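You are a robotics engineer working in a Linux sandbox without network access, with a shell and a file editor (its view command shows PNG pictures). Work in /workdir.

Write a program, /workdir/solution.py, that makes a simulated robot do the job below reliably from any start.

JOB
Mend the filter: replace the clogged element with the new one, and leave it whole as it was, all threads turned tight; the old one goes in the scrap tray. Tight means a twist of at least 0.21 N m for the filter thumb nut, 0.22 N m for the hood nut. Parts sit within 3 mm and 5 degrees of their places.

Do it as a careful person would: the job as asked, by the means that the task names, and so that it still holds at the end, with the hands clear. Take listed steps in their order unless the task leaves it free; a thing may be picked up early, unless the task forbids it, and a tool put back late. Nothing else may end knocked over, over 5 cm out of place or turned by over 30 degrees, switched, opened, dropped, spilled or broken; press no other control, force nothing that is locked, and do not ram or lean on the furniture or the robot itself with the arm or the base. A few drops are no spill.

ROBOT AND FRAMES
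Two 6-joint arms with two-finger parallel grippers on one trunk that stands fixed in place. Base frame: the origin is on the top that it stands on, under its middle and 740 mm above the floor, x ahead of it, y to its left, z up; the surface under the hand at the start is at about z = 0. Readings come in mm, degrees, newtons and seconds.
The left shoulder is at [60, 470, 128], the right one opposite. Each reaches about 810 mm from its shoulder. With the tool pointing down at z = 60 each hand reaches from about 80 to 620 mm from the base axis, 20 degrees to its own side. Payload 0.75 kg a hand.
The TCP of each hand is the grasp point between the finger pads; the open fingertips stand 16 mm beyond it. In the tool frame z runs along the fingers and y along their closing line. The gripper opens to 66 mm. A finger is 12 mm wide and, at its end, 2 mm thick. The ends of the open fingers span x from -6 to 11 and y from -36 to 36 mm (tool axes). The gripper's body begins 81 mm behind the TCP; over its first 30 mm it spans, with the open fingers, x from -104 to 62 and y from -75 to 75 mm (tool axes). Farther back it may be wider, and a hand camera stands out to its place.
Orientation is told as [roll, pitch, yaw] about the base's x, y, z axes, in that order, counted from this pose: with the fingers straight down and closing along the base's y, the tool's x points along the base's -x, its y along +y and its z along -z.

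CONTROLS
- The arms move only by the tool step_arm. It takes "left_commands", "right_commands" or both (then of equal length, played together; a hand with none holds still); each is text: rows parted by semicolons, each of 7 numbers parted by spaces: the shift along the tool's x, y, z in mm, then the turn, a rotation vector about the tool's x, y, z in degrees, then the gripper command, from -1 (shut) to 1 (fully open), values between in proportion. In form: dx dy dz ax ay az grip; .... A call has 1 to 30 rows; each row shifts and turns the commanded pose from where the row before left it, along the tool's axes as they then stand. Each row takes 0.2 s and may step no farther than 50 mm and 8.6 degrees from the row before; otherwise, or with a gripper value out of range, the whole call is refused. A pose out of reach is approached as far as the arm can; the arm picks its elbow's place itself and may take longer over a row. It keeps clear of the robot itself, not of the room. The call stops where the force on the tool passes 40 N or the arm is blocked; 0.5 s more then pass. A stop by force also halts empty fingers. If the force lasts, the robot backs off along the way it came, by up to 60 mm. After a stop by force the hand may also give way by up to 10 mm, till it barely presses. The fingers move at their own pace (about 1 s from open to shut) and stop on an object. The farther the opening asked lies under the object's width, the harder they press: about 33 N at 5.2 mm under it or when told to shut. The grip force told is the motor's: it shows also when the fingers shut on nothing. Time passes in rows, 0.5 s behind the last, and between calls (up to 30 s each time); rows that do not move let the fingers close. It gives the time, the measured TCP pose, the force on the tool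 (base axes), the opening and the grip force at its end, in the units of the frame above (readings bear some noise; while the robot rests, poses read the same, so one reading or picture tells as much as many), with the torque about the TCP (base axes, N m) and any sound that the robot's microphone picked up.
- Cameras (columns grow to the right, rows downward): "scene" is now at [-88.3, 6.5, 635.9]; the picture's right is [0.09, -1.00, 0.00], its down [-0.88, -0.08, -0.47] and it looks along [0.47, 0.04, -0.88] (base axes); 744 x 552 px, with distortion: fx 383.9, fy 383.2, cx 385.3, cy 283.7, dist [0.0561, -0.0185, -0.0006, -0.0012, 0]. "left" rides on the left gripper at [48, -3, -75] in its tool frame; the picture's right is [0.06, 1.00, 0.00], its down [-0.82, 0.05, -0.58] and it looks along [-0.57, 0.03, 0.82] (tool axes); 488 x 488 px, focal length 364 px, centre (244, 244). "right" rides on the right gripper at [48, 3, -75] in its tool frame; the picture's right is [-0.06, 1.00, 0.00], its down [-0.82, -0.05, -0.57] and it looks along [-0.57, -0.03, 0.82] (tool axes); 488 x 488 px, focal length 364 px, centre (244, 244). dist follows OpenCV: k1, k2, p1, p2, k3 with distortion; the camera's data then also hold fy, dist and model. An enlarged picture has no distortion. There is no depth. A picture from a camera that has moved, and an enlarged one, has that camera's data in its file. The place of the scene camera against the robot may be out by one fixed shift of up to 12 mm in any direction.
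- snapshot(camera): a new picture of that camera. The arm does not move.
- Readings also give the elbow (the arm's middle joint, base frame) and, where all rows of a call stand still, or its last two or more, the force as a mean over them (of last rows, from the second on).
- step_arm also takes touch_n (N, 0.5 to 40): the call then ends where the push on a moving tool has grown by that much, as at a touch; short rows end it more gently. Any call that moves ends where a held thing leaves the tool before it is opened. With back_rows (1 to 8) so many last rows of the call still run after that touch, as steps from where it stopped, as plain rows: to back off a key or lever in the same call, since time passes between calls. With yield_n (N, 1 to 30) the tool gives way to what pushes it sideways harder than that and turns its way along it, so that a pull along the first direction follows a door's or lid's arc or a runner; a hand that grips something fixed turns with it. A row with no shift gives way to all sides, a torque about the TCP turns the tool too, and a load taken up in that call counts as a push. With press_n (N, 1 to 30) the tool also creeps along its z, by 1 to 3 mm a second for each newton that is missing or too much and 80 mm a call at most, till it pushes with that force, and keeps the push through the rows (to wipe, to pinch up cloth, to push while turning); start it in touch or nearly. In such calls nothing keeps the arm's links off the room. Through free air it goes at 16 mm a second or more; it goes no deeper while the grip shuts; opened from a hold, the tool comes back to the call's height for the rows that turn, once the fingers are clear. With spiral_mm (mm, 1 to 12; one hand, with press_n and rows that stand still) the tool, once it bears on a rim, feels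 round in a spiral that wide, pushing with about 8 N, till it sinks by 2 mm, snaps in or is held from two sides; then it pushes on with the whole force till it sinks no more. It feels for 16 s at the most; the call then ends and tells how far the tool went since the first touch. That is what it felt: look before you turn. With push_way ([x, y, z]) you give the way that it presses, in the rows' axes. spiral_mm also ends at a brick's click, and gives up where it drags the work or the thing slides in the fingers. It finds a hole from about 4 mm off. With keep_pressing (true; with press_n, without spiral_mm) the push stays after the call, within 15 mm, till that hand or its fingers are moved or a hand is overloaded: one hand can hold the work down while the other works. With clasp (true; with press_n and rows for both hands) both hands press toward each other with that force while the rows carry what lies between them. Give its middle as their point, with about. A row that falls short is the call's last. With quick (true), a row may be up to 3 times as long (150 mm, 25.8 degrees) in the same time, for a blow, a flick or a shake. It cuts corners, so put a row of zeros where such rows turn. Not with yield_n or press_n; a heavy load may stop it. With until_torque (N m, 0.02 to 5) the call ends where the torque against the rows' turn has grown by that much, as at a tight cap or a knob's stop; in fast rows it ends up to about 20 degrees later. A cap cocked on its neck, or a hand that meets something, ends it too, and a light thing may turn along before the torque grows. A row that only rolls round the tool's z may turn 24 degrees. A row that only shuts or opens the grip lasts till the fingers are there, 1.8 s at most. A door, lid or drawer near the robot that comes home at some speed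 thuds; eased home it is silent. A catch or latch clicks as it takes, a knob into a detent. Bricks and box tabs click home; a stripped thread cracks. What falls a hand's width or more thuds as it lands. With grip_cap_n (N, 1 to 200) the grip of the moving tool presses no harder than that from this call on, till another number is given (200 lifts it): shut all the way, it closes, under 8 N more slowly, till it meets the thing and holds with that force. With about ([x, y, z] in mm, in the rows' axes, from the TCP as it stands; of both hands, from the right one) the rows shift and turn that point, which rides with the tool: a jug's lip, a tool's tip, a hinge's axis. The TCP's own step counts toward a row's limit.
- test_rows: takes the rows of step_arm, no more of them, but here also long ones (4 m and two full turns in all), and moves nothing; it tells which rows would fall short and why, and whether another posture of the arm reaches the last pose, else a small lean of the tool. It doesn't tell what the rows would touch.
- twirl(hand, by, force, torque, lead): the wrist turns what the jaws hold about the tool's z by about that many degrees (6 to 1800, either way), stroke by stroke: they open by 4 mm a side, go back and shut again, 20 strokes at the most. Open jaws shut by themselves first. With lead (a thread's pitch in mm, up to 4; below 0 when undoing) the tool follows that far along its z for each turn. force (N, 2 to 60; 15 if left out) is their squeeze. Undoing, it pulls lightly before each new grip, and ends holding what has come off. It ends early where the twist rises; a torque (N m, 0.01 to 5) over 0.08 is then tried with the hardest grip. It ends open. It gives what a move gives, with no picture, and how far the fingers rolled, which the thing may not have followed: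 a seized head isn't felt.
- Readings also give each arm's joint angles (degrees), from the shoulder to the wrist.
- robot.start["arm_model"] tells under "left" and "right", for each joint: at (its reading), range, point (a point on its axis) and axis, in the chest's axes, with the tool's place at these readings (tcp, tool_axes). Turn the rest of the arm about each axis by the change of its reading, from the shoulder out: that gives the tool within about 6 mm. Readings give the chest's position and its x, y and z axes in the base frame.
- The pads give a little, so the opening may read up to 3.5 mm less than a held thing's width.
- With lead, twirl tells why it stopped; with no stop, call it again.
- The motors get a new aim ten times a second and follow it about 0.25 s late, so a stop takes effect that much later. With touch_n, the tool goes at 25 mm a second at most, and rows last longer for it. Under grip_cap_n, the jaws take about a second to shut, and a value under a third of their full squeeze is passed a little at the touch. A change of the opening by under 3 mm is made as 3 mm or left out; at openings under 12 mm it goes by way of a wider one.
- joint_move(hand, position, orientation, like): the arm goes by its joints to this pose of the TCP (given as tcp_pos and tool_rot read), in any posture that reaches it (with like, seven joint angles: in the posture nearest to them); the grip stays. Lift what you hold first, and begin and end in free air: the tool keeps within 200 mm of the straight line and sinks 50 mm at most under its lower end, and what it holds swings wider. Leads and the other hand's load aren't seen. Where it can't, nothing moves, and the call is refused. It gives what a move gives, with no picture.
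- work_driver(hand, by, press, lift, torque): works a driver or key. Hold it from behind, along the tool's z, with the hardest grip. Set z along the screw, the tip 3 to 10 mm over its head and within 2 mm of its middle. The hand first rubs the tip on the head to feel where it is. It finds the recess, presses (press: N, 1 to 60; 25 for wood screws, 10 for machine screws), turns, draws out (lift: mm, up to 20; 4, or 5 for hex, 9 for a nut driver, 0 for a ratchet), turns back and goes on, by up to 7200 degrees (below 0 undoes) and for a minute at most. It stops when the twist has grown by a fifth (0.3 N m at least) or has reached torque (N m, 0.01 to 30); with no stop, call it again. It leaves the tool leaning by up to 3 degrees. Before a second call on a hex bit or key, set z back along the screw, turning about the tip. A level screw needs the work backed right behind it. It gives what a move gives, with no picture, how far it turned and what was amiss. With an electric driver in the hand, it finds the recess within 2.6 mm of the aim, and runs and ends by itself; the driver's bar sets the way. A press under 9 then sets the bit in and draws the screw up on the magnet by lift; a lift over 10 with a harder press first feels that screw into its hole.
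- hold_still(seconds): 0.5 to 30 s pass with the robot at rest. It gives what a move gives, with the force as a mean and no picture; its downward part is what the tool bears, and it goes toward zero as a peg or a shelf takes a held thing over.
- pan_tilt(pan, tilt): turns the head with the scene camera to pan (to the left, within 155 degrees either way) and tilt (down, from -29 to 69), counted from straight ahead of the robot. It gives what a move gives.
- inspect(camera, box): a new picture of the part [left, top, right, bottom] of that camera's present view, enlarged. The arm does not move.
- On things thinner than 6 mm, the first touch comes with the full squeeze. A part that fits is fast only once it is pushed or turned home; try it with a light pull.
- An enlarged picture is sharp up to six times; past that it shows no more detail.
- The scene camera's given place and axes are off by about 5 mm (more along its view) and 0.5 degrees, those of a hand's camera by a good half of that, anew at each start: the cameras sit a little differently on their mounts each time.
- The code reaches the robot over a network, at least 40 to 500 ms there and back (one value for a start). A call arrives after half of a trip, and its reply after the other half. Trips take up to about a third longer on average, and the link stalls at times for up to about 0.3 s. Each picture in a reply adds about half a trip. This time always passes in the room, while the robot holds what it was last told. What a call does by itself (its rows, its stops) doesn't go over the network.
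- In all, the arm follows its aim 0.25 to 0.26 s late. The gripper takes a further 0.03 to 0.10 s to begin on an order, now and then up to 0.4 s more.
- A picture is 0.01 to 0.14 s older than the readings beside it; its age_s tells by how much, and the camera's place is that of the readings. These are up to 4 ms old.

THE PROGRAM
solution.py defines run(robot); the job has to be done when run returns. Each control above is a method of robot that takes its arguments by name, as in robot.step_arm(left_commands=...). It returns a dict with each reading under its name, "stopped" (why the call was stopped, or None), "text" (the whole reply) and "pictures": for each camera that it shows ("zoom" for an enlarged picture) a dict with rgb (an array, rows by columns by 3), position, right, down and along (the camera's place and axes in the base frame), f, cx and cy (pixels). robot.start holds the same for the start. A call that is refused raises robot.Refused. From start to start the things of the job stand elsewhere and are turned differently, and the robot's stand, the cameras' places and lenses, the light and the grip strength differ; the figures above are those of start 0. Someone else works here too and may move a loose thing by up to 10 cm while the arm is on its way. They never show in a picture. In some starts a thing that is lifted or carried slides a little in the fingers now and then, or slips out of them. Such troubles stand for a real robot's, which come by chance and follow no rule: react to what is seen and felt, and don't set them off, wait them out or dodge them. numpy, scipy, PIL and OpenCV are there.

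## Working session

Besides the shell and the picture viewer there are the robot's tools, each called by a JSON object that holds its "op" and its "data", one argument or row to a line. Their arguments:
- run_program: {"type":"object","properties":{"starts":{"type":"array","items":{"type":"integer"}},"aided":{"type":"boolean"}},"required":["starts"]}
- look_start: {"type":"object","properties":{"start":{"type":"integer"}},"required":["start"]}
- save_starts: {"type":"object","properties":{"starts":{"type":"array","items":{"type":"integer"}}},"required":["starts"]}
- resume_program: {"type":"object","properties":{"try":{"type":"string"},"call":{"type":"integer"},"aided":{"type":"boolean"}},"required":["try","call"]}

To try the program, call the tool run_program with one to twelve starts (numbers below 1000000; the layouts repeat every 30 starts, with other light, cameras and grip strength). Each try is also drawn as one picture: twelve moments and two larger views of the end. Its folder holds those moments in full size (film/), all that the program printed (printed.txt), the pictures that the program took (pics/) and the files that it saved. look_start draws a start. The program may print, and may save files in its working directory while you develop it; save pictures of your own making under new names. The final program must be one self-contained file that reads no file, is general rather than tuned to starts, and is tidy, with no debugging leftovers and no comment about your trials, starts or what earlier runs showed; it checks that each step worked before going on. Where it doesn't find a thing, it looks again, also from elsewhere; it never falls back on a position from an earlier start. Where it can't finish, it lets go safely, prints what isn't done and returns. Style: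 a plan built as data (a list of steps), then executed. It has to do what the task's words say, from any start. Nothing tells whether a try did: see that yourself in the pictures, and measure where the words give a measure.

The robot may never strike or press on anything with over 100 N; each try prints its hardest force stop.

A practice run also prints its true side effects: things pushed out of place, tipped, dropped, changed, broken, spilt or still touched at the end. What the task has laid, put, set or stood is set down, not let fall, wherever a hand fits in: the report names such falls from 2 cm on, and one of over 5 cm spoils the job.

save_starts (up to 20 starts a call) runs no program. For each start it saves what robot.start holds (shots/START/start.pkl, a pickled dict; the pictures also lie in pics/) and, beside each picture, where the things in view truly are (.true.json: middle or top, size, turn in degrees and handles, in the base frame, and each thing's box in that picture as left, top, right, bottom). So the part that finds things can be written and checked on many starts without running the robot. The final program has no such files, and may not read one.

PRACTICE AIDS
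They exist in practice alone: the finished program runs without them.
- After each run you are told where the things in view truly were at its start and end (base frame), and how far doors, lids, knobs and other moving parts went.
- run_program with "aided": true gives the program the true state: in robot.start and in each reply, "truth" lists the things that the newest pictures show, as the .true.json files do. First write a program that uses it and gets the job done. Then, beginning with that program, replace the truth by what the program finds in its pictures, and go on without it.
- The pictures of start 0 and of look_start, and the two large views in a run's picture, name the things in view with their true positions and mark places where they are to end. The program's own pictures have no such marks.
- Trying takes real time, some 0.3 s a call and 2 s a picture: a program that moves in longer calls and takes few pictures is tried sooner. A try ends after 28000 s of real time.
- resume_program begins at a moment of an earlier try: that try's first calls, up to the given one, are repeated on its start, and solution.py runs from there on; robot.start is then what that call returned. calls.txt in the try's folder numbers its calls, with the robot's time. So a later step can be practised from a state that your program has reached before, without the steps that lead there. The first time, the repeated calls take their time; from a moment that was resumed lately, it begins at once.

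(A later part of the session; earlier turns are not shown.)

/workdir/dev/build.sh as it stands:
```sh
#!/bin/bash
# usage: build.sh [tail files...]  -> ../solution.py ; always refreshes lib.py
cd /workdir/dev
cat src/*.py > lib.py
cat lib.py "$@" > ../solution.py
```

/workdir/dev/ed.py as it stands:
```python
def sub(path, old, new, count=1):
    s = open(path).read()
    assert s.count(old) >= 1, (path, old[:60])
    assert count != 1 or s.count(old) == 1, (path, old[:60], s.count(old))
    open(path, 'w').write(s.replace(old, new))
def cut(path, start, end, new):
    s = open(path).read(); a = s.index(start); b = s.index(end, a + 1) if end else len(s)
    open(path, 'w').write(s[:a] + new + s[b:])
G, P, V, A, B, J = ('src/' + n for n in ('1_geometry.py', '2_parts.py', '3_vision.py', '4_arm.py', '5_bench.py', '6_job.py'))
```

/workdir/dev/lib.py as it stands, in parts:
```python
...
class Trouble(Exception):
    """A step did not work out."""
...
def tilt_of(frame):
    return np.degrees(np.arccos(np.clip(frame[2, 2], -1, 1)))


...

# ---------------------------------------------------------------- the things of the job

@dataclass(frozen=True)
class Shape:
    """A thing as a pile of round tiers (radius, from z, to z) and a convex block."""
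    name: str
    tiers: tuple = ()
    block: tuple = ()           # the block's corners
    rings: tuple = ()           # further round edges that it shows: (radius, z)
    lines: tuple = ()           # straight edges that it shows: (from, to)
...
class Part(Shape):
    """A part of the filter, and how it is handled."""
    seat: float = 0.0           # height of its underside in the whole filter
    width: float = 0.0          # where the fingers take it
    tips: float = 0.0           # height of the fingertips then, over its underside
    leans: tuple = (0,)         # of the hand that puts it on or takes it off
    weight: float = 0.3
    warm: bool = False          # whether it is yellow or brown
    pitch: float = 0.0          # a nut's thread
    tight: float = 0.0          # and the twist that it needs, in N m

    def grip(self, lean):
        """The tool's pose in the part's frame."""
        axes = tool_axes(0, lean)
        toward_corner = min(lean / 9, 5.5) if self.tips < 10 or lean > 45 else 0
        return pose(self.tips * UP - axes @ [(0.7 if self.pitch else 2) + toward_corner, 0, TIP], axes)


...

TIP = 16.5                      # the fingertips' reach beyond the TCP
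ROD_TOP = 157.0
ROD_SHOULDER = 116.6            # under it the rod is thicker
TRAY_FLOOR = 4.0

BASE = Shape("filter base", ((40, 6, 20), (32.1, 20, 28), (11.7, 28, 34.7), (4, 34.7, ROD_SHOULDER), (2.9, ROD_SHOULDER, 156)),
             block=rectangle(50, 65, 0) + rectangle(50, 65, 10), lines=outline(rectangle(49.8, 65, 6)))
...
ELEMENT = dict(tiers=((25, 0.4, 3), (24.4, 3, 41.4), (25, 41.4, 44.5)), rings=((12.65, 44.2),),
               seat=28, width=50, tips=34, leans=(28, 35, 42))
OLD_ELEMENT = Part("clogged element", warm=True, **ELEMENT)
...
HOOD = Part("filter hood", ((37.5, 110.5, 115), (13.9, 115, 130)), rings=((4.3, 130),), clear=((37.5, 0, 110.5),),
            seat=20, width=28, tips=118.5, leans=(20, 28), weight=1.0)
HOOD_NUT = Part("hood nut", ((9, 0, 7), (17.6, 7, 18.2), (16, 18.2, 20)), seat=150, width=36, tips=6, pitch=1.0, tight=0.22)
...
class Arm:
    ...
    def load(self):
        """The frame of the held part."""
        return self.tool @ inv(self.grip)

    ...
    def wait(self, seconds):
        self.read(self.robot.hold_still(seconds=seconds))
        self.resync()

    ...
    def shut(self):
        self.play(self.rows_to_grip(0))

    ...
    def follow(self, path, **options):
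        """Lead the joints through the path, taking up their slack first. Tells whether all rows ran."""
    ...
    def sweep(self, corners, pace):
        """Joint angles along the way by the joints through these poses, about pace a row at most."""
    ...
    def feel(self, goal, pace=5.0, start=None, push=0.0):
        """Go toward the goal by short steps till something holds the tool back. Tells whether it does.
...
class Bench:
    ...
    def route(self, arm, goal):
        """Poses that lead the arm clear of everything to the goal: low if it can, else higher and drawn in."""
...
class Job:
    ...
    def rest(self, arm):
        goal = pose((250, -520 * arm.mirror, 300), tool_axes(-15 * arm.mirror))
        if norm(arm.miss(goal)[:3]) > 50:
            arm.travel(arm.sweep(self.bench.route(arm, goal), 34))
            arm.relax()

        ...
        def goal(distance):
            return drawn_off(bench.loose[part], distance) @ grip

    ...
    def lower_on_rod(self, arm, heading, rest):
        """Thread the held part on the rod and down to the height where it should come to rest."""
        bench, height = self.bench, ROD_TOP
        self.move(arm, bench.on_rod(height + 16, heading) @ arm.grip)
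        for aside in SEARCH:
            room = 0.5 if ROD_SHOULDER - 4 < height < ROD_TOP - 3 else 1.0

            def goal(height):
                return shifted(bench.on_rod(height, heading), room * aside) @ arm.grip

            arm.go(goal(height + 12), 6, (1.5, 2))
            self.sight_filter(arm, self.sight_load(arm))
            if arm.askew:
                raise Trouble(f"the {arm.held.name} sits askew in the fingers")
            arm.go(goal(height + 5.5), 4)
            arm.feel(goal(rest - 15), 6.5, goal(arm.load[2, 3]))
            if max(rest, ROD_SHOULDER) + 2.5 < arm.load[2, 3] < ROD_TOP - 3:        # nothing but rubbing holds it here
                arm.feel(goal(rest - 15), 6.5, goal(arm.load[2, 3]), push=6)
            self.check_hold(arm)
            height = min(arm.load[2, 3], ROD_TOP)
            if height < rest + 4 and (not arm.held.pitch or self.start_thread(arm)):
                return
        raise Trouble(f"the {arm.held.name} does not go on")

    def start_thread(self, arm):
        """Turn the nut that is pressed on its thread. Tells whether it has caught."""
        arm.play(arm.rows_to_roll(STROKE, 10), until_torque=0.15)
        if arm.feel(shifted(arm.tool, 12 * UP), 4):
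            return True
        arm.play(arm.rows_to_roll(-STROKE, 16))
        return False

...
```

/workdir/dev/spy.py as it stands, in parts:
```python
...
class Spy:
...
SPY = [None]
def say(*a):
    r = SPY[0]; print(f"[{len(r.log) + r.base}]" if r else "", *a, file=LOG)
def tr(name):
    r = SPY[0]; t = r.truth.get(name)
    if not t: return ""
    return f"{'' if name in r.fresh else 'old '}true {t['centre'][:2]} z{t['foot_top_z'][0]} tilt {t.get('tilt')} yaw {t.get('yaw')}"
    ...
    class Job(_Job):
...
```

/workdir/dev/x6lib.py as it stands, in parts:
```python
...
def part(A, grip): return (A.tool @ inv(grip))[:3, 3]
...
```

```bash
cd /workdir/dev && head -42 ../runs/037_start74/log.txt | cut -c1-200
```

```text
[711]   tray 1.00 [199.3 153.7] old true [196.0, 158.0] z0.0 tilt 0 yaw -89.0
[727]   on table scene [0.94, 0.83, 0.72, 0.56, 0.42, 0.35, 0.34, 0.33, 0.32] {'hood nut': [123.0, -133.0, -0.0], 'clogged element': [200.0, 156.0, 6.0], 'filter hood': [459.0, -630.0, 37.0]}
[727]   survey {'hood nut': ([123.0, -133.0, -0.0], 0), 'clogged element': ([200.0, 156.0, 6.0], 0), 'filter hood': ([459.0, -630.0, 37.0], 90)} tray [199.3 153.7] leaflet [ 480.7 -182.3]
[727] == put_on filter hood t 1488.7
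[730]   part [0.88] [ 432.7 -679.9   38.4] LIES -123 true [419.0, -679.0] z-15.0 tilt 90 yaw 147.0
[734]   part [0.75] [ 432.2 -680.1   38.2] LIES -123 true [419.0, -679.0] z-15.0 tilt 90 yaw 147.0
[741]   grasp right w 27.2 miss [-0.3 -1.1  0.1]
[744]   load [0.7] lean 46 slid [-1.1  0.  -1. ] [ 0.4  0.9 -0. ] w 27.2 at [ 465.9 -624.7   61.3] true [419.0, -679.0] z7.0 tilt 90 yaw 147.0
[748]   load [0.72] lean 46 slid [-1.4  0.1 -0.8] [ 0.7  1.  -0. ] w 27.2 at [ 469.4 -580.4   52.8] true [459.0, -581.0] z52.0 tilt 1 yaw -47.0
[755]   feel True F [-1.  -1.  12.6] tw 0.05 load [ 473.6 -581.3   -0.1]
[759]   part [0.83] [ 470.6 -581.5    0.3]  true [461.0, -581.0] z0.0 tilt 0 yaw -47.0
[763]   part [0.79] [ 472.1 -580.    -0.8]  true [461.0, -581.0] z0.0 tilt 0 yaw -47.0
[768]   part [0.85] [ 471.5 -580.3   -0.6]  true [461.0, -581.0] z0.0 tilt 0 yaw -47.0
[773]   grasp right w 27.2 miss [-0.5  0.4 -0.5]
[776]   load [0.85] lean 20 slid [-0.8  0.1  0.1] [ 0.1  1.  -0. ] w 27.2 at [ 474.5 -582.7   22.8] true [464.0, -583.0] z23.0 tilt 0 yaw -47.0
[782]   load [0.81] lean 20 slid [-0.8  0.   0.1] [ 0.1  1.2 -0. ] w 27.2 at [ 275.2 -104.6  169.3] true [270.0, -101.0] z168.0 tilt 1 yaw 27.0
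[782]   cal right 0.23 [0. 0. 0.] [ 0.7 -0.1  0.4 -0.4  1.4  2.1 15.6 -4.1  2. ]
[809]   feel True F [ 1.4  3.3 16. ] tw -0.03 load [ 277.6 -101.    20.5]
[813]   cal right 0.70 [-0.5 -0.8 -0.2] [ 0.7 -0.1  0.5 -0.4  1.4  2.  15.1 -4.5  2. ]
[813]   top filter hood [0.78] z 20.0 true [271.0, -100.0] z20.0 tilt 0 yaw 28.0
[813] == put_on hood nut t 1673.9
[817]   part [0.9] [ 122.6 -135.2    1. ]  true [118.0, -128.0] z0.0 tilt 0 yaw 103.0
[821]   part [0.88] [ 123.  -135.1    1.5]  true [118.0, -128.0] z0.0 tilt 0 yaw 103.0
[827]   grasp right w 34.6 miss [-0.6  1.   0.8]
[830]   load [0.96] lean 0 slid [-1.2  0.  -0.9] [ 0.3 -0.1  0. ] w 34.6 at [ 124.2 -134.    23.2] true [119.0, -127.0] z22.0 tilt 1 yaw 102.0
[836]   load [0.89] lean 0 slid [-1.1 -0.  -1.3] [ 0.4 -0.1  0. ] w 34.4 at [ 276.5 -106.6  170.8] true [272.0, -100.0] z169.0 tilt 1 yaw -127.0
[836]   cal right 0.74 [-0.5  1.8  0.3] [ 0.8 -0.2  0.6 -0.6  1.3  2.1 14.8 -2.7  2.4]
[841]   feel True F [ 4.8 11.  19.7] tw 0.03 load [ 274.2 -103.   157.2]
[844]   feel True F [ -8.6 -12.2 -30.4] tw 0.02 load [ 274.7 -103.3  155.5]
[848]   cal right 0.67 [-0.1 -0.  -0.6] [ 0.8 -0.1  0.6 -0.6  1.3  2.1 14.6 -2.6  2.3]
[848]   top hood nut [0.85] z 155.3 true [270.0, -100.0] z155.0 tilt 0 yaw -75.0
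[848] == tighten hood nut t 1744.7
[852]   cal right 0.70 [ 0.6 -1.6 -0.3] [ 0.8 -0.1  0.6 -0.7  1.3  2.1 14.9 -3.9  2. ]
[852]   top hood nut [0.82] z 155.3 true [270.0, -100.0] z155.0 tilt 0 yaw -75.0
[858]   grasp right w 34.0 miss [-0.2 -0.1 -0.3]
[864]   grasp right w 34.9 miss [-0.2  0.  -0.8]
[873]   grasp right w 34.6 miss [0.3 0.1 0.1]
[879]   grasp right w 34.2 miss [ 0.4  0.2 -0.4]
[887]   grasp right w 34.7 miss [0.4 0.2 0.3]
[895]   grasp right w 34.7 miss [-0.  -0.   0.2]
[901]   grasp right w 34.2 miss [-0.3 -0.2 -0.3]
[907]   draw_up 0.53 of (np.float64(0.45859898729102155),) q6 -134
```

```bash
cd /workdir/dev && cat > drop.py <<'EOF'
# ---- DEV ONLY: let parts fall at random moments of a carry
DROP = dict(rng=None, steps=set(), p={"filter hood": 0.5, "new element": 0.5, "clogged element": 0.5}, other=0.22)
_move = Job.move
def _dmove(job, arm, goal):
    r = SPY[0]
    if DROP["rng"] is None: DROP["rng"] = np.random.default_rng(int(abs(sum(r.start["left_tcp_pos"]) * 1000 + sum(r.start["right_tcp_pos"]) * 10)))
    rng = DROP["rng"]
    if arm.held and r.step not in DROP["steps"]:
        DROP["steps"].add(r.step)
        if rng.random() < DROP["p"].get(arm.held.name, DROP["other"]):
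            for other in job.arms:
                if other is not arm: job.rest(other)
            path = arm.sweep(job.bench.route(arm, goal), 24); k = int(rng.integers(1, len(path))); name = arm.held.name
            play = arm.play
            def dropping(rows, **o):
                rows = rows[:k + 3]; return play([(s, t, w if i < k else min(arm.width + 8, 66)) for i, (s, t, w) in enumerate(rows)], **o)
            arm.play = dropping; arm.follow(path[:k + 2]); del arm.play
            z = arm.load[:3, 3]; arm.shut(); arm.wait(2)
            say("DROP", name, "from", z)
            raise Trouble("dropped " + name)
    return _move(job, arm, goal)
Job.move = _dmove
_recover = Job.recover
def _rec(job, pan):
    _recover(job, pan); r = SPY[0]
    say("LANDED", r.busy, tr(r.busy), "| seen", [(f[:3, 3].round().tolist(), round(tilt_of(f))) for p, f in job.bench.loose.items() if p.name == r.busy], [round(h) for p, h in job.bench.stack.items() if p.name == r.busy])
Job.recover = _rec
EOF
python3 - <<'EOF'
from ed import *
sub(P,'''    leans: tuple = (0,)         # of the hand that puts it on or takes it off
''','''    leans: tuple = (0,)         # of the hand that puts it on or takes it off
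    narrows: float = ROD_TOP    # down to this height it has plenty of room on the rod
''')
sub(P,'''TIP = 16.5                      # the fingertips' reach beyond the TCP
ROD_TOP = 157.0
ROD_SHOULDER = 116.6            # under it the rod is thicker
TRAY_FLOOR = 4.0

BASE''','''BASE''')
sub(P,'''the things of the job

''','''the things of the job

TIP = 16.5                      # the fingertips' reach beyond the TCP
ROD_TOP = 157.0
ROD_SHOULDER = 116.6            # under it the rod is thicker
TRAY_FLOOR = 4.0


''')
sub(P,"leans=(28, 35, 42))","leans=(28, 35, 42), narrows=40)")
sub(P,"leans=(20, 28), weight=1.0)","leans=(20, 28), narrows=51, weight=1.0)")
sub(J,'''            arm.feel(goal(rest - 15), 6.5, goal(arm.load[2, 3]))
''','''            arm.feel(goal(part.narrows if height > part.narrows + 30 else rest - 15), 6.5, goal(arm.load[2, 3]))
''')
sub(J,'''        bench, height = self.bench, ROD_TOP
''','''        bench, part, height = self.bench, arm.held, ROD_TOP
''')
sub(J,'''f"the {arm.held.name} sits askew''','''f"the {part.name} sits askew''')
sub(J,'''(not arm.held.pitch or self.start_thread(arm))''','''(not part.pitch or self.start_thread(arm))''')
sub(J,'''f"the {arm.held.name} does not go on"''','''f"the {part.name} does not go on"''')
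EOF
./build.sh spy.py drop.py; python3 -c "import lib"
```

```text
(no output)
```

{"op": "run_program", "data": {
  "starts": [100,101,102,103,104,105,106,107,108,109,110,111],
  "aided": true
}}

```text
start 100: the program ran to its end; ended at 909 s after 496 calls; force stops 0; side effects: none; picture: runs/038_start100/film.png
truly, at the start (base frame, mm): new element middle [296.0, -173.0, 23.0], turned 78.0 degrees; baffle disc middle [270.0, -50.0, 78.0], turned -90.0 degrees; charcoal cartridge middle [270.0, -50.0, 92.0], turned -90.0 degrees; filter hood middle [270.0, -50.0, 85.0], turned -90.0 degrees; hood nut middle [270.0, -50.0, 160.0], turned -90.0 degrees; clogged element middle [270.0, -50.0, 51.0], turned -90.0 degrees; scrap tray top [336.0, 160.0, 4.0], turned -99.0 degrees; scrap tray middle [336.0, 160.0, 15.0], turned -99.0 degrees; filter leaflet middle [606.0, 65.0, 133.0], turned -108.0 degrees
truly, at the end (base frame, mm): new element middle [296.0, -173.0, 23.0], turned 78.0 degrees; baffle disc middle [270.0, -50.0, 78.0], turned -90.0 degrees; charcoal cartridge middle [270.0, -50.0, 92.0], turned -91.0 degrees; clamp disc middle [124.0, -165.0, 5.0], turned -75.0 degrees; filter hood middle [474.0, -602.0, 65.0], turned -173.0 degrees; filter thumb nut middle [213.0, -211.0, 7.0], turned -11.0 degrees; hood nut middle [124.0, -75.0, 10.0], turned 102.0 degrees; clogged element middle [270.0, -50.0, 51.0], turned -90.0 degrees; scrap tray top [336.0, 160.0, 4.0], turned -99.0 degrees
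[298] Trouble: dropped charcoal cartridge.
[335] Trouble: the charcoal cartridge has fallen out of reach.
[378] Trouble: the charcoal cartridge is not where it was.
[420] Trouble: the charcoal cartridge has fallen out of reach.
[456] Trouble: the charcoal cartridge has fallen out of reach.
[492] Trouble: the charcoal cartridge has fallen out of reach.
[496] Not done: take off the charcoal cartridge; take off the baffle disc; put the clogged element in the scrap tray; put on the new ele

start 101: the program ran to its end; ended at 427 s after 240 calls; force stops 0; side effects: none; picture: runs/038_start101/film.png
truly, at the start (base frame, mm): new element middle [104.0, -137.0, 23.0], turned 62.0 degrees; baffle disc middle [270.0, -50.0, 78.0], turned -90.0 degrees; charcoal cartridge middle [270.0, -50.0, 92.0], turned -90.0 degrees; filter hood middle [270.0, -50.0, 85.0], turned -90.0 degrees; hood nut middle [270.0, -50.0, 160.0], turned -90.0 degrees; clogged element middle [270.0, -50.0, 51.0], turned -90.0 degrees; scrap tray top [329.0, 183.0, 4.0], turned -59.0 degrees; scrap tray middle [329.0, 183.0, 15.0], turned -59.0 degrees; filter leaflet middle [542.0, -157.0, 133.0], turned -88.0 degrees
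truly, at the end (base frame, mm): new element middle [104.0, -137.0, 23.0], turned 62.0 degrees; baffle disc middle [270.0, -50.0, 78.0], turned -90.0 degrees; charcoal cartridge middle [270.0, -50.0, 92.0], turned -90.0 degrees; filter hood middle [270.0, -50.0, 85.0], turned -90.0 degrees; hood nut middle [269.0, -47.0, 166.0], turned -129.0 degrees; clogged element middle [270.0, -50.0, 51.0], turned -90.0 degrees; scrap tray top [329.0, 183.0, 4.0], turned -59.0 degrees; scrap tray middle [329.0, 183.0, 15.0], turned -59.0 degrees
[107] Trouble: dropped hood nut.
[133] Trouble: the hood nut has fallen out of reach.
[158] Trouble: the hood nut has fallen out of reach.
[190] Trouble: the hood nut has fallen out of reach.
[210] Trouble: the hood nut has fallen out of reach.
[236] Trouble: the hood nut has fallen out of reach.
[240] Not done: take off the hood nut; take off the hood; take off the thumb nut; take off the clamp disc; take off the charcoal cartrid

start 102: the program ran to its end; ended at 1489 s after 807 calls; force stops 0; side effects: none; picture: runs/038_start102/film.png
truly, at the start (base frame, mm): new element middle [127.0, 39.0, 23.0], turned -80.0 degrees; baffle disc middle [270.0, 0.0, 78.0], turned -90.0 degrees; charcoal cartridge middle [270.0, 0.0, 92.0], turned -90.0 degrees; filter hood middle [270.0, 0.0, 85.0], turned -90.0 degrees; hood nut middle [270.0, 0.0, 160.0], turned -90.0 degrees; clogged element middle [270.0, 0.0, 51.0], turned -90.0 degrees; scrap tray top [310.0, 245.0, 4.0], turned -103.0 degrees; scrap tray middle [310.0, 245.0, 15.0], turned -103.0 degrees; filter leaflet middle [533.0, 76.0, 133.0], turned -97.0 degrees
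truly, at the end (base frame, mm): new element middle [270.0, 1.0, 51.0], turned -97.0 degrees; baffle disc middle [270.0, 0.0, 78.0], turned -91.0 degrees; charcoal cartridge middle [270.0, 1.0, 92.0], turned -93.0 degrees; clamp disc middle [270.0, 1.0, 106.0], turned -66.0 degrees; filter hood middle [591.0, -343.0, 38.0], turned -98.0 degrees; filter thumb nut middle [270.0, 0.0, 118.0], turned 30.0 degrees; hood nut middle [265.0, -159.0, 10.0], turned 77.0 degrees; clogged element middle [308.0, 241.0, 27.0], turned -18.0 degrees; scrap tray top [312.0, 244.0, 4.0], turned -103.0 degrees; scrap tray middle [312.0, 244.0, 15.0], turned -103.0 degrees
[136] Trouble: dropped filter hood.
[223] Trouble: dropped filter thumb nut.
[681] Trouble: dropped filter hood.
[708] Trouble: the filter hood has fallen out of reach.
[733] Trouble: the filter hood has fallen out of reach.
[757] Trouble: the filter hood has fallen out of reach.
[780] Trouble: the filter hood has fallen out of reach.
[803] Trouble: the filter hood has fallen out of reach.
[807] Not done: put on the hood; start the hood nut; tighten the hood nut; check the tray and take the hands away.

start 103: the program ran to its end; ended at 1764 s after 838 calls; force stops 0; side effects: mist element old was dropped, not set down; picture: runs/038_start103/film.png
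truly, at the start (base frame, mm): new element middle [184.0, 143.0, 23.0], turned -177.0 degrees; baffle disc middle [270.0, 50.0, 78.0], turned -90.0 degrees; charcoal cartridge middle [270.0, 50.0, 92.0], turned -90.0 degrees; filter hood middle [270.0, 50.0, 85.0], turned -90.0 degrees; hood nut middle [270.0, 50.0, 160.0], turned -90.0 degrees; clogged element middle [270.0, 50.0, 51.0], turned -90.0 degrees; scrap tray top [239.0, 273.0, 4.0], turned -67.0 degrees; scrap tray middle [239.0, 273.0, 15.0], turned -67.0 degrees; filter leaflet middle [509.0, 173.0, 133.0], turned -104.0 degrees
truly, at the end (base frame, mm): new element middle [271.0, 50.0, 51.0], turned -145.0 degrees; baffle disc middle [270.0, 50.0, 78.0], turned -89.0 degrees; charcoal cartridge middle [271.0, 50.0, 92.0], turned -90.0 degrees; clamp disc middle [67.0, -6.0, 5.0], turned -44.0 degrees; filter hood middle [472.0, 587.0, 65.0], turned -128.0 degrees; filter thumb nut middle [136.0, 71.0, 7.0], turned -51.0 degrees; hood nut middle [90.0, 144.0, 10.0], turned 110.0 degrees; clogged element middle [244.0, 260.0, 27.0], turned -142.0 degrees; scrap tray top [239.0, 273.0, 4.0], turned -67.0 degrees; scrap tray middle [239.0, 273.0, 15.0], turned -67.0 degrees
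[142] Trouble: dropped filter hood.
[414] Trouble: dropped clogged element.
[636] Trouble: dropped clamp disc.
[682] Trouble: the clamp disc has fallen out of reach.
[724] Trouble: the clamp disc has fallen out of reach.
[758] Trouble: the clamp disc has fallen out of reach.
[790] Trouble: the clamp disc has fallen out of reach.
[834] Trouble: the clamp disc has fallen out of reach.
[838] Not done: put on the clamp disc; start the thumb nut; tighten the thumb nut; put on the hood; start the hood nut; tighten the hood

start 104: the program ran to its end; ended at 2034 s after 1061 calls; force stops 0; side effects: none; picture: runs/038_start104/film.png
truly, at the start (base frame, mm): new element middle [363.0, -256.0, 23.0], turned -11.0 degrees; baffle disc middle [270.0, -100.0, 78.0], turned -90.0 degrees; charcoal cartridge middle [270.0, -100.0, 92.0], turned -90.0 degrees; filter hood middle [270.0, -100.0, 85.0], turned -90.0 degrees; hood nut middle [270.0, -100.0, 160.0], turned -90.0 degrees; clogged element middle [270.0, -100.0, 51.0], turned -90.0 degrees; scrap tray top [195.0, 157.0, 4.0], turned -89.0 degrees; filter leaflet middle [568.0, -169.0, 133.0], turned -84.0 degrees
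truly, at the end (base frame, mm): new element middle [270.0, -99.0, 51.0], turned 48.0 degrees; baffle disc middle [269.0, -100.0, 78.0], turned -83.0 degrees; charcoal cartridge middle [270.0, -100.0, 92.0], turned -90.0 degrees; clamp disc middle [270.0, -100.0, 106.0], turned -36.0 degrees; filter hood middle [472.0, -270.0, 73.0], turned -108.0 degrees; filter thumb nut middle [270.0, -100.0, 118.0], turned 28.0 degrees; hood nut middle [118.0, -121.0, 10.0], turned 107.0 degrees; clogged element middle [196.0, 156.0, 27.0], turned -68.0 degrees; scrap tray top [196.0, 159.0, 4.0], turned -89.0 degrees
[235] Trouble: dropped clamp disc.
[284] Trouble: the clamp disc has fallen out of reach.
[393] Trouble: the right arm was stopped (stopped in row 9 (right hand): the held thing left the tool; the commanded pose is now the mea
[489] Trouble: dropped new element.
[831] Trouble: dropped filter hood.
[905] Trouble: the filter hood has fallen out of reach.
[943] Trouble: the filter hood has fallen out of reach.
[987] Trouble: the filter hood has fallen out of reach.
[1013] Trouble: the filter hood has fallen out of reach.
[1057] Trouble: the filter hood has fallen out of reach.
[1061] Not done: put on the hood; start the hood nut; tighten the hood nut; check the tray and take the hands away.

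start 105: the program ran to its end; ended at 588 s after 304 calls; force stops 0; side effects: mist hood is still touched; picture: runs/038_start105/film.png
truly, at the start (base frame, mm): new element middle [327.0, -244.0, 23.0], turned 35.0 degrees; baffle disc middle [270.0, -100.0, 78.0], turned -90.0 degrees; charcoal cartridge middle [270.0, -100.0, 92.0], turned -90.0 degrees; filter hood middle [270.0, -100.0, 85.0], turned -90.0 degrees; hood nut middle [270.0, -100.0, 160.0], turned -90.0 degrees; clogged element middle [270.0, -100.0, 51.0], turned -90.0 degrees; scrap tray top [237.0, 120.0, 4.0], turned -96.0 degrees; filter leaflet middle [613.0, -196.0, 133.0], turned -102.0 degrees
truly, at the end (base frame, mm): new element middle [327.0, -244.0, 23.0], turned 35.0 degrees; baffle disc middle [270.0, -100.0, 78.0], turned -90.0 degrees; charcoal cartridge middle [270.0, -100.0, 92.0], turned -90.0 degrees; clamp disc middle [270.0, -100.0, 107.0], turned -90.0 degrees; filter hood middle [203.0, -437.0, 37.0], turned 5.0 degrees; filter thumb nut middle [270.0, -100.0, 118.0], turned -90.0 degrees; hood nut middle [206.0, -106.0, 10.0], turned 179.0 degrees; clogged element middle [270.0, -100.0, 51.0], turned -90.0 degrees; scrap tray top [237.0, 120.0, 4.0], turned -96.0 degrees
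[97] Trouble: dropped hood nut.
[121] Trouble: dropped filter hood.
[156] Trouble: the right arm was stopped (a row fell short).
[192] Trouble: the right arm was stopped (a row fell short).
[228] Trouble: the right arm was stopped (a row fell short).
[259] Trouble: the right arm was stopped (a row fell short).
[297] Trouble: the right arm was stopped (a row fell short).
[304] Not done: take off the hood; take off the thumb nut; take off the clamp disc; take off the charcoal cartridge; take off the baffle

start 106: the program ran to its end; ended at 413 s after 232 calls; force stops 0; side effects: none; picture: runs/038_start106/film.png
truly, at the start (base frame, mm): new element middle [181.0, -257.0, 23.0], turned 16.0 degrees; baffle disc middle [170.0, -100.0, 78.0], turned -90.0 degrees; charcoal cartridge middle [170.0, -100.0, 92.0], turned -90.0 degrees; filter hood middle [170.0, -100.0, 85.0], turned -90.0 degrees; hood nut middle [170.0, -100.0, 160.0], turned -90.0 degrees; clogged element middle [170.0, -100.0, 51.0], turned -90.0 degrees; scrap tray top [162.0, 78.0, 4.0], turned -53.0 degrees; filter leaflet middle [448.0, -138.0, 133.0], turned -94.0 degrees
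truly, at the end (base frame, mm): new element middle [170.0, -230.0, 23.0], turned 33.0 degrees; baffle disc middle [170.0, -100.0, 78.0], turned -90.0 degrees; charcoal cartridge middle [170.0, -100.0, 92.0], turned -90.0 degrees; clamp disc middle [170.0, -100.0, 107.0], turned -90.0 degrees; filter hood middle [200.0, -286.0, 37.0], turned -58.0 degrees; filter thumb nut middle [170.0, -100.0, 118.0], turned -90.0 degrees; hood nut middle [309.0, -433.0, 10.0], turned 22.0 degrees; clogged element middle [170.0, -100.0, 51.0], turned -90.0 degrees; scrap tray top [162.0, 78.0, 4.0], turned -53.0 degrees
[131] Trouble: dropped filter hood.
[153] Trouble: the filter hood has fallen out of reach.
[173] Trouble: the filter hood has fallen out of reach.
[190] Trouble: the filter hood has fallen out of reach.
[207] Trouble: the filter hood has fallen out of reach.
[228] Trouble: the filter hood has fallen out of reach.
[232] Not done: take off the hood; take off the thumb nut; take off the clamp disc; take off the charcoal cartridge; take off the baffle

start 107: the program ran to its end; ended at 909 s after 433 calls; force stops 0; side effects: mist disc on the floor; picture: runs/038_start107/film.png
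truly, at the start (base frame, mm): new element middle [177.0, -243.0, 23.0], turned 68.0 degrees; baffle disc middle [170.0, -50.0, 78.0], turned -90.0 degrees; charcoal cartridge middle [170.0, -50.0, 92.0], turned -90.0 degrees; filter hood middle [170.0, -50.0, 85.0], turned -90.0 degrees; hood nut middle [170.0, -50.0, 160.0], turned -90.0 degrees; clogged element middle [170.0, -50.0, 51.0], turned -90.0 degrees; scrap tray top [106.0, 180.0, 4.0], turned -120.0 degrees; filter leaflet middle [492.0, -142.0, 133.0], turned -106.0 degrees
truly, at the end (base frame, mm): new element middle [177.0, -243.0, 23.0], turned 68.0 degrees; baffle disc middle [170.0, -50.0, 78.0], turned -90.0 degrees; charcoal cartridge middle [170.0, -50.0, 92.0], turned -90.0 degrees; filter hood middle [427.0, -605.0, 65.0], turned 175.0 degrees; filter thumb nut middle [264.0, -214.0, 7.0], turned -7.0 degrees; hood nut middle [85.0, -212.0, 10.0], turned 117.0 degrees; clogged element middle [170.0, -50.0, 51.0], turned -90.0 degrees; scrap tray top [106.0, 180.0, 4.0], turned -120.0 degrees
[268] Trouble: dropped clamp disc.
[298] Trouble: the clamp disc has fallen out of reach.
[328] Trouble: the clamp disc has fallen out of reach.
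[367] Trouble: the clamp disc is not where it was.
[401] Trouble: the clamp disc has fallen out of reach.
[429] Trouble: the clamp disc has fallen out of reach.
[433] Not done: take off the clamp disc; take off the charcoal cartridge; take off the baffle disc; put the clogged element in the scrap

start 108: the program ran to its end; ended at 2480 s after 1246 calls; force stops 0; side effects: none; picture: runs/038_start108/film.png
truly, at the start (base frame, mm): new element middle [184.0, -177.0, 23.0], turned -148.0 degrees; baffle disc middle [170.0, -50.0, 78.0], turned -90.0 degrees; charcoal cartridge middle [170.0, -50.0, 92.0], turned -90.0 degrees; filter hood middle [170.0, -50.0, 85.0], turned -90.0 degrees; hood nut middle [170.0, -50.0, 160.0], turned -90.0 degrees; clogged element middle [170.0, -50.0, 51.0], turned -90.0 degrees; scrap tray top [194.0, 191.0, 4.0], turned -115.0 degrees; filter leaflet middle [426.0, -173.0, 133.0], turned -101.0 degrees; scrap tray middle [194.0, 191.0, 15.0], turned -115.0 degrees
truly, at the end (base frame, mm): new element middle [170.0, -49.0, 51.0], turned 169.0 degrees; baffle disc middle [170.0, -49.0, 78.0], turned -102.0 degrees; charcoal cartridge middle [169.0, -50.0, 92.0], turned -89.0 degrees; filter hood middle [170.0, -50.0, 85.0], turned -90.0 degrees; hood nut middle [170.0, -50.0, 160.0], turned 141.0 degrees; clogged element middle [195.0, 188.0, 27.0], turned -27.0 degrees; scrap tray top [195.0, 190.0, 4.0], turned -116.0 degrees; gasket carton middle [600.0, -600.0, 35.0], turned -95.0 degrees; scrap tray middle [195.0, 190.0, 15.0], turned -116.0 degrees
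[250] Trouble: dropped clamp disc.
[284] Trouble: the clamp disc has fallen out of reach.
[316] Trouble: the clamp disc has fallen out of reach.
[353] Trouble: the clamp disc is not where it was.
[383] Trouble: the clamp disc has fallen out of reach.
[592] Trouble: dropped baffle disc.
[734] Trouble: the baffle disc sits askew in the fingers.
[1103] Trouble: dropped hood nut.
[1246] The filter is mended.

start 109: the program ran to its end; ended at 2457 s after 1380 calls; force stops 0; side effects: none; picture: runs/038_start109/film.png
truly, at the start (base frame, mm): new element middle [170.0, -128.0, 23.0], turned 106.0 degrees; baffle disc middle [220.0, 0.0, 78.0], turned -90.0 degrees; charcoal cartridge middle [220.0, 0.0, 92.0], turned -90.0 degrees; filter hood middle [220.0, 0.0, 85.0], turned -90.0 degrees; hood nut middle [220.0, 0.0, 160.0], turned -90.0 degrees; clogged element middle [220.0, 0.0, 51.0], turned -90.0 degrees; scrap tray top [151.0, 161.0, 4.0], turned -57.0 degrees; filter leaflet middle [451.0, 131.0, 133.0], turned -75.0 degrees; scrap tray middle [151.0, 161.0, 15.0], turned -57.0 degrees
truly, at the end (base frame, mm): new element middle [221.0, -1.0, 51.0], turned 121.0 degrees; baffle disc middle [220.0, 1.0, 78.0], turned -113.0 degrees; charcoal cartridge middle [220.0, 1.0, 92.0], turned -14.0 degrees; filter hood middle [219.0, 0.0, 85.0], turned -109.0 degrees; hood nut middle [220.0, 0.0, 160.0], turned 13.0 degrees; clogged element middle [151.0, 160.0, 27.0], turned -42.0 degrees; scrap tray top [153.0, 160.0, 4.0], turned -57.0 degrees
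[111] Trouble: dropped hood nut.
[144] Trouble: dropped filter hood.
[440] Trouble: dropped new element.
[479] Trouble: the new element is not where it was.
[521] Trouble: the new element is not where it was.
[637] Trouble: dropped baffle disc.
[736] Trouble: dropped charcoal cartridge.
[821] Trouble: the clamp disc is not where it was.
[857] Trouble: the clamp disc is not where it was.
[941] Trouble: the filter thumb nut is not where it was.
[1100] Trouble: dropped filter hood.
[1245] Trouble: dropped hood nut.
[1380] The filter is mended.

start 110: the program ran to its end; ended at 1913 s after 724 calls; force stops 0; side effects: none; picture: runs/038_start110/film.png
truly, at the start (base frame, mm): new element middle [201.0, -153.0, 23.0], turned 5.0 degrees; baffle disc middle [170.0, 0.0, 78.0], turned -90.0 degrees; charcoal cartridge middle [170.0, 0.0, 92.0], turned -90.0 degrees; filter hood middle [170.0, 0.0, 85.0], turned -90.0 degrees; hood nut middle [170.0, 0.0, 160.0], turned -90.0 degrees; clogged element middle [170.0, 0.0, 51.0], turned -90.0 degrees; scrap tray top [75.0, 251.0, 4.0], turned -90.0 degrees; filter leaflet middle [516.0, -24.0, 133.0], turned -88.0 degrees; scrap tray middle [75.0, 251.0, 15.0], turned -90.0 degrees; gasket carton middle [600.0, -550.0, 35.0], turned -95.0 degrees
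truly, at the end (base frame, mm): new element middle [201.0, -153.0, 23.0], turned 5.0 degrees; baffle disc middle [170.0, 0.0, 78.0], turned -90.0 degrees; charcoal cartridge middle [170.0, 0.0, 92.0], turned -90.0 degrees; clamp disc middle [170.0, 0.0, 107.0], turned -90.0 degrees; filter hood middle [240.0, 365.0, 62.0], turned -178.0 degrees; filter thumb nut middle [170.0, 0.0, 118.0], turned -90.0 degrees; hood nut middle [192.0, 169.0, 10.0], turned 105.0 degrees; clogged element middle [170.0, 0.0, 51.0], turned -90.0 degrees; scrap tray top [75.0, 251.0, 4.0], turned -90.0 degrees; scrap tray middle [75.0, 251.0, 15.0], turned -90.0 degrees
[139] Trouble: dropped filter hood.
[249] Trouble: the filter hood is not where it was.
[359] Trouble: the filter hood is not where it was.
[459] Trouble: the filter hood is not where it was.
[559] Trouble: the filter hood is not where it was.
[717] Trouble: the filter hood is not to be seen.
[724] Not done: take off the hood; take off the thumb nut; take off the clamp disc; take off the charcoal cartridge; take off the baffle

start 111: the program ran to its end; ended at 2136 s after 1035 calls; force stops 0; side effects: mist element old was dropped, not set down; picture: runs/038_start111/film.png
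truly, at the start (base frame, mm): new element middle [148.0, -297.0, 23.0], turned -41.0 degrees; baffle disc middle [270.0, -100.0, 78.0], turned -90.0 degrees; charcoal cartridge middle [270.0, -100.0, 92.0], turned -90.0 degrees; filter hood middle [270.0, -100.0, 85.0], turned -90.0 degrees; hood nut middle [270.0, -100.0, 160.0], turned -90.0 degrees; clogged element middle [270.0, -100.0, 51.0], turned -90.0 degrees; scrap tray top [156.0, 32.0, 4.0], turned -96.0 degrees; filter leaflet middle [494.0, -111.0, 133.0], turned -84.0 degrees
truly, at the end (base frame, mm): new element middle [271.0, -100.0, 51.0], turned 57.0 degrees; baffle disc middle [271.0, -100.0, 78.0], turned -85.0 degrees; charcoal cartridge middle [270.0, -100.0, 92.0], turned -137.0 degrees; clamp disc middle [270.0, -101.0, 106.0], turned -91.0 degrees; filter hood middle [271.0, -100.0, 85.0], turned -154.0 degrees; filter thumb nut middle [270.0, -100.0, 118.0], turned 32.0 degrees; hood nut middle [270.0, -100.0, 160.0], turned -29.0 degrees; clogged element middle [150.0, 12.0, 29.0], turned -96.0 degrees; scrap tray top [153.0, 31.0, 4.0], turned -97.0 degrees
[134] Trouble: dropped filter hood.
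[315] Trouble: dropped charcoal cartridge.
[368] Trouble: dropped baffle disc.
[420] Trouble: dropped clogged element.
[567] Trouble: the charcoal cartridge is not where it was.
[653] Trouble: the clamp disc has fallen out of reach.
[1035] The filter is mended.
```

```bash
cd /workdir/dev && cat > drops.sh <<'EOF'
#!/bin/bash
for f in ../runs/$1_*/log.txt; do echo "# $(echo $f | cut -c9-20)"; grep -E "DROP|LANDED|PRINT Trouble|left the tool;" $f | grep -v "dropped\|stopped:" | sed -E 's/PRINT Trouble: //; s/\. \[.*//; s/yaw.* \|/|/; s/\.0//g' | awk '{k=$0; sub(/^\[[0-9]+\] /,"",k); if(!(k in s)) print; s[k]=1}' | cut -c1-150; done
EOF
chmod +x drops.sh; ./drops.sh 038
```

```text
# 038_start100
[298] DROP charcoal cartridge from [270.6 -47.8 204.6]
[335] LANDED charcoal cartridge true [270, -50] z82 tilt 0 | seen [([674, -596, 21], 90)] []
[335] the charcoal cartridge has fallen out of reach
[374] LANDED charcoal cartridge true [270, -50] z82 tilt 0 | seen [([457, -799, 23], 90)] []
[378] the charcoal cartridge is not where it was
[420] LANDED charcoal cartridge true [270, -50] z82 tilt 0 | seen [([776, 719, 23], 90)] []
[456] LANDED charcoal cartridge true [270, -50] z82 tilt 0 | seen [([670, -555, 22], 90)] []
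[492] LANDED charcoal cartridge true [270, -50] z82 tilt 0 | seen [([-49, -572, 23], 90)] []
# 038_start101
[107] DROP hood nut from [270.4 -41.  181.5]
[133] LANDED hood nut true [269, -47] z155 tilt 2 | seen [([710, 88, 17], 90)] []
[133] the hood nut has fallen out of reach
[158] LANDED hood nut true [269, -47] z155 tilt 2 | seen [([727, 89, 18], 90)] []
[190] LANDED hood nut true [269, -47] z155 tilt 2 | seen [([723, 69, 16], 90)] []
[210] LANDED hood nut true [269, -47] z155 tilt 2 | seen [([715, 83, 18], 90)] []
[236] LANDED hood nut true [269, -47] z155 tilt 2 | seen [([731, 89, 18], 90)] []
# 038_start102
[136] DROP filter hood from [ 500.6 -477.6  209.7]
[150] LANDED filter hood true [513, -408] z0 tilt 0 | seen [([508, -418, -2], 0)] []
[223] DROP filter thumb nut from [123.1 -59.1 180.9]
[239] LANDED filter thumb nut true [129, -53] z0 tilt 0 | seen [([126, -58, -2], 0)] []
[681] DROP filter hood from [ 482.5 -272.4  187.3]
[708] LANDED filter hood true [591, -343] z-15 tilt 90 | seen [([523, -347, 35], 90)] []
[708] the filter hood has fallen out of reach
[733] LANDED filter hood true [591, -343] z-15 tilt 90 | seen [([522, -347, 35], 90)] []
[757] LANDED filter hood true [591, -343] z-15 tilt 90 | seen [([522, -346, 35], 90)] []
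# 038_start103
[142] DROP filter hood from [462.8 541.  180.3]
[182] LANDED filter hood true [400, 511] z-7 tilt 90 | seen [([453, 488, 35], 90)] []
[414] DROP clogged element from [227.5 261.9 207. ]
[465] LANDED clogged element true [244, 260] z4 tilt 0 | seen [([235, 251, 3], 0)] []
[636] DROP clamp disc from [244.5  55.8 178.3]
[682] LANDED clamp disc true [67, -6] z0 tilt 180 | seen [([410, -708, 20], 90)] []
[682] the clamp disc has fallen out of reach
[758] LANDED clamp disc true [67, -6] z0 tilt 180 | seen [([384, -710, 19], 90)] []
[790] LANDED clamp disc true [67, -6] z0 tilt 180 | seen [([760, -701, 20], 90)] []
[834] LANDED clamp disc true [67, -6] z0 tilt 180 | seen [([409, -707, 20], 90)] []
# 038_start104
[235] DROP clamp disc from [ 234.6 -131.2  187.1]
[284] LANDED clamp disc true [226, -231] z0 tilt 180 | seen [([685, -628, 21], 90)] []
[284] the clamp disc has fallen out of reach
[324] LANDED clamp disc true [226, -231] z0 tilt 180 | seen [([235, -244, -1], 0)] []
[393] the right arm was stopped (stopped in row 9 (right hand): the held thing left the tool; the commanded pose is now the measured one)
[435] LANDED clogged element true [269, -99] z28 tilt 0 | seen [] [28]
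[489] DROP new element from [ 379.7 -263.7  153.8]
[516] LANDED new element true [372, -256] z0 tilt 0 | seen [([382, -268, -0], 0)] []
[831] DROP filter hood from [ 388.7 -237.4  184.9]
[905] LANDED filter hood true [472, -270] z-10 tilt 43 | seen [([753, -491, 38], 90)] []
[905] the filter hood has fallen out of reach
# 038_start105
[97] DROP hood nut from [ 188.6 -114.4  182.7]
[107] LANDED hood nut true [206, -106] z0 tilt 0 | seen [([205, -110, 0], 0)] []
[121] DROP filter hood from [ 472.2 -356.4  208.2]
[148] LANDED filter hood true [203, -437] z-13 tilt 90 | seen [([199, -379, 36], 90)] []
[156] the right arm was stopped (a row fell short)
[220] LANDED filter hood true [203, -437] z-13 tilt 90 | seen [([198, -377, 36], 90)] []
[251] LANDED filter hood true [203, -437] z-13 tilt 90 | seen [([199, -381, 37], 90)] []
[289] LANDED filter hood true [203, -437] z-13 tilt 90 | seen [([199, -379, 35], 90)] []
# 038_start106
[131] DROP filter hood from [ 414.7 -366.9  256.7]
[153] LANDED filter hood true [200, -286] z-15 tilt 90 | seen [([263, -256, 36], 90)] []
[153] the filter hood has fallen out of reach
[207] LANDED filter hood true [200, -286] z-15 tilt 90 | seen [([262, -256, 36], 90)] []
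# 038_start107
[268] DROP clamp disc from [212.  -96.5 188.6]
[298] LANDED clamp disc true [-2221, 635] z-743 tilt 90 | seen [([744, 723, 20], 90)] []
[298] the clamp disc has fallen out of reach
[328] LANDED clamp disc true [-2221, 635] z-743 tilt 90 | seen [([743, 722, 20], 90)] []
[363] LANDED clamp disc true [-2221, 635] z-743 tilt 90 | seen [([388, -798, 21], 90)] []
[367] the clamp disc is not where it was
[401] LANDED clamp disc old true [-2221, 635] z-743 tilt 90 | seen [([743, 722, 20], 90)] []
[429] LANDED clamp disc old true [-2221, 635] z-743 tilt 90 | seen [([743, 723, 20], 90)] []
# 038_start108
[250] DROP clamp disc from [ 326.6 -364.6  215.9]
[284] LANDED clamp disc true [272, -366] z0 tilt 180 | seen [([736, 718, 18], 90)] []
[284] the clamp disc has fallen out of reach
[316] LANDED clamp disc true [272, -366] z0 tilt 180 | seen [([720, 454, 21], 90)] []
[349] LANDED clamp disc true [272, -366] z0 tilt 180 | seen [([334, -782, 20], 90)] []
[353] the clamp disc is not where it was
[383] LANDED clamp disc true [272, -366] z0 tilt 180 | seen [([732, 714, 19], 90)] []
[413] LANDED clamp disc true [272, -366] z0 tilt 180 | seen [([265, -360, -0], 0)] []
[592] DROP baffle disc from [ 296.1 -529.8  265.7]
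[630] LANDED baffle disc true [222, -574] z0 tilt 0 | seen [([214, -569, -2], 0)] []
[734] the baffle disc sits askew in the fingers
[773] LANDED baffle disc true [251, -524] z277 tilt 9 | seen [] []
[1103] DROP hood nut from [ 134.6 -109.8  196.2]
[1114] LANDED hood nut true [133, -133] z0 tilt 0 | seen [([128, -127, -0], 0)] []
# 038_start109
[111] DROP hood nut from [ 260.1 -148.8  181.5]
[123] LANDED hood nut true [265, -148] z0 tilt 0 | seen [([266, -149, 1], 0)] []
[144] DROP filter hood from [361.7 523.6 255.3]
[167] LANDED filter hood true [441, 562] z-11 tilt 90 | seen [([405, 517, 37], 90)] []
[440] DROP new element from [218.3  -1.8 171.6]
[476] LANDED new element true [221, -1] z28 tilt 0 | seen [([371, -787, 27], 90)] []
[479] the new element is not where it was
[517] LANDED new element true [221, -1] z28 tilt 0 | seen [([381, -767, 25], 90)] []
[557] LANDED new element true [221, -1] z28 tilt 0 | seen [] [31]
[637] DROP baffle disc from [ 109.6 -219.6  161.4]
[672] LANDED baffle disc true [91, -200] z0 tilt 0 | seen [([91, -202, 1], 0)] []
[736] DROP charcoal cartridge from [ 307.4 -126.3  190.6]
[771] LANDED charcoal cartridge true [323, -172] z0 tilt 0 | seen [([325, -173, 1], 0)] []
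[821] the clamp disc is not where it was
[853] LANDED clamp disc true [213, -226] z0 tilt 0 | seen [([376, -748, 20], 90)] []
[888] LANDED clamp disc true [213, -226] z0 tilt 0 | seen [([215, -227, -1], 0)] []
[941] the filter thumb nut is not where it was
[959] LANDED filter thumb nut true [125, -109] z0 tilt 0 | seen [([125, -111, -1], 0)] []
[1100] DROP filter hood from [184.6 113.8 256.7]
[1133] LANDED filter hood true [298, 53] z-12 tilt 90 | seen [([266, 115, 37], 90)] []
[1245] DROP hood nut from [ 262.4 -109.7  188.1]
[1256] LANDED hood nut true [265, -126] z0 tilt 0 | seen [([266, -126, 1], 0)] []
# 038_start110
[139] DROP filter hood from [453.8 389.6 187.7]
[243] LANDED filter hood true [240, 365] z-15 tilt 147 | seen [([180, 390, 39], 90)] []
[249] the filter hood is not where it was
[353] LANDED filter hood true [240, 365] z-15 tilt 147 | seen [([179, 388, 40], 90)] []
[453] LANDED filter hood true [240, 365] z-15 tilt 147 | seen [([178, 386, 38], 90)] []
[553] LANDED filter hood true [240, 365] z-15 tilt 147 | seen [([181, 391, 39], 90)] []
[717] LANDED filter hood true [240, 365] z-15 tilt 147 | seen [] []
[717] the filter hood is not to be seen
# 038_start111
[134] DROP filter hood from [ 423.6 -244.8  205.1]
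[154] LANDED filter hood true [243, -205] z-3 tilt 90 | seen [([316, -188, 35], 90)] []
[315] DROP charcoal cartridge from [ 290.3 -347.1   60.1]
[351] LANDED charcoal cartridge true [249, -338] z0 tilt 180 | seen [([258, -334, -4], 0)] []
[368] DROP baffle disc from [ 319.  -401.2  178.6]
[404] LANDED baffle disc true [330, -399] z0 tilt 0 | seen [([338, -394, -3], 0)] []
[420] DROP clogged element from [168.   34.9 186.3]
[459] LANDED clogged element true [150, 12] z-1 tilt 90 | seen [([181, 15, 29], 90)] []
[567] the charcoal cartridge is not where it was
[605] LANDED charcoal cartridge true [171, -331] z0 tilt 180 | seen [([180, -326, -4], 0)] []
[653] the clamp disc has fallen out of reach
[685] LANDED clamp disc old true [71, -217] z0 tilt 0 | seen [([79, -211, -0], 0)] []
```

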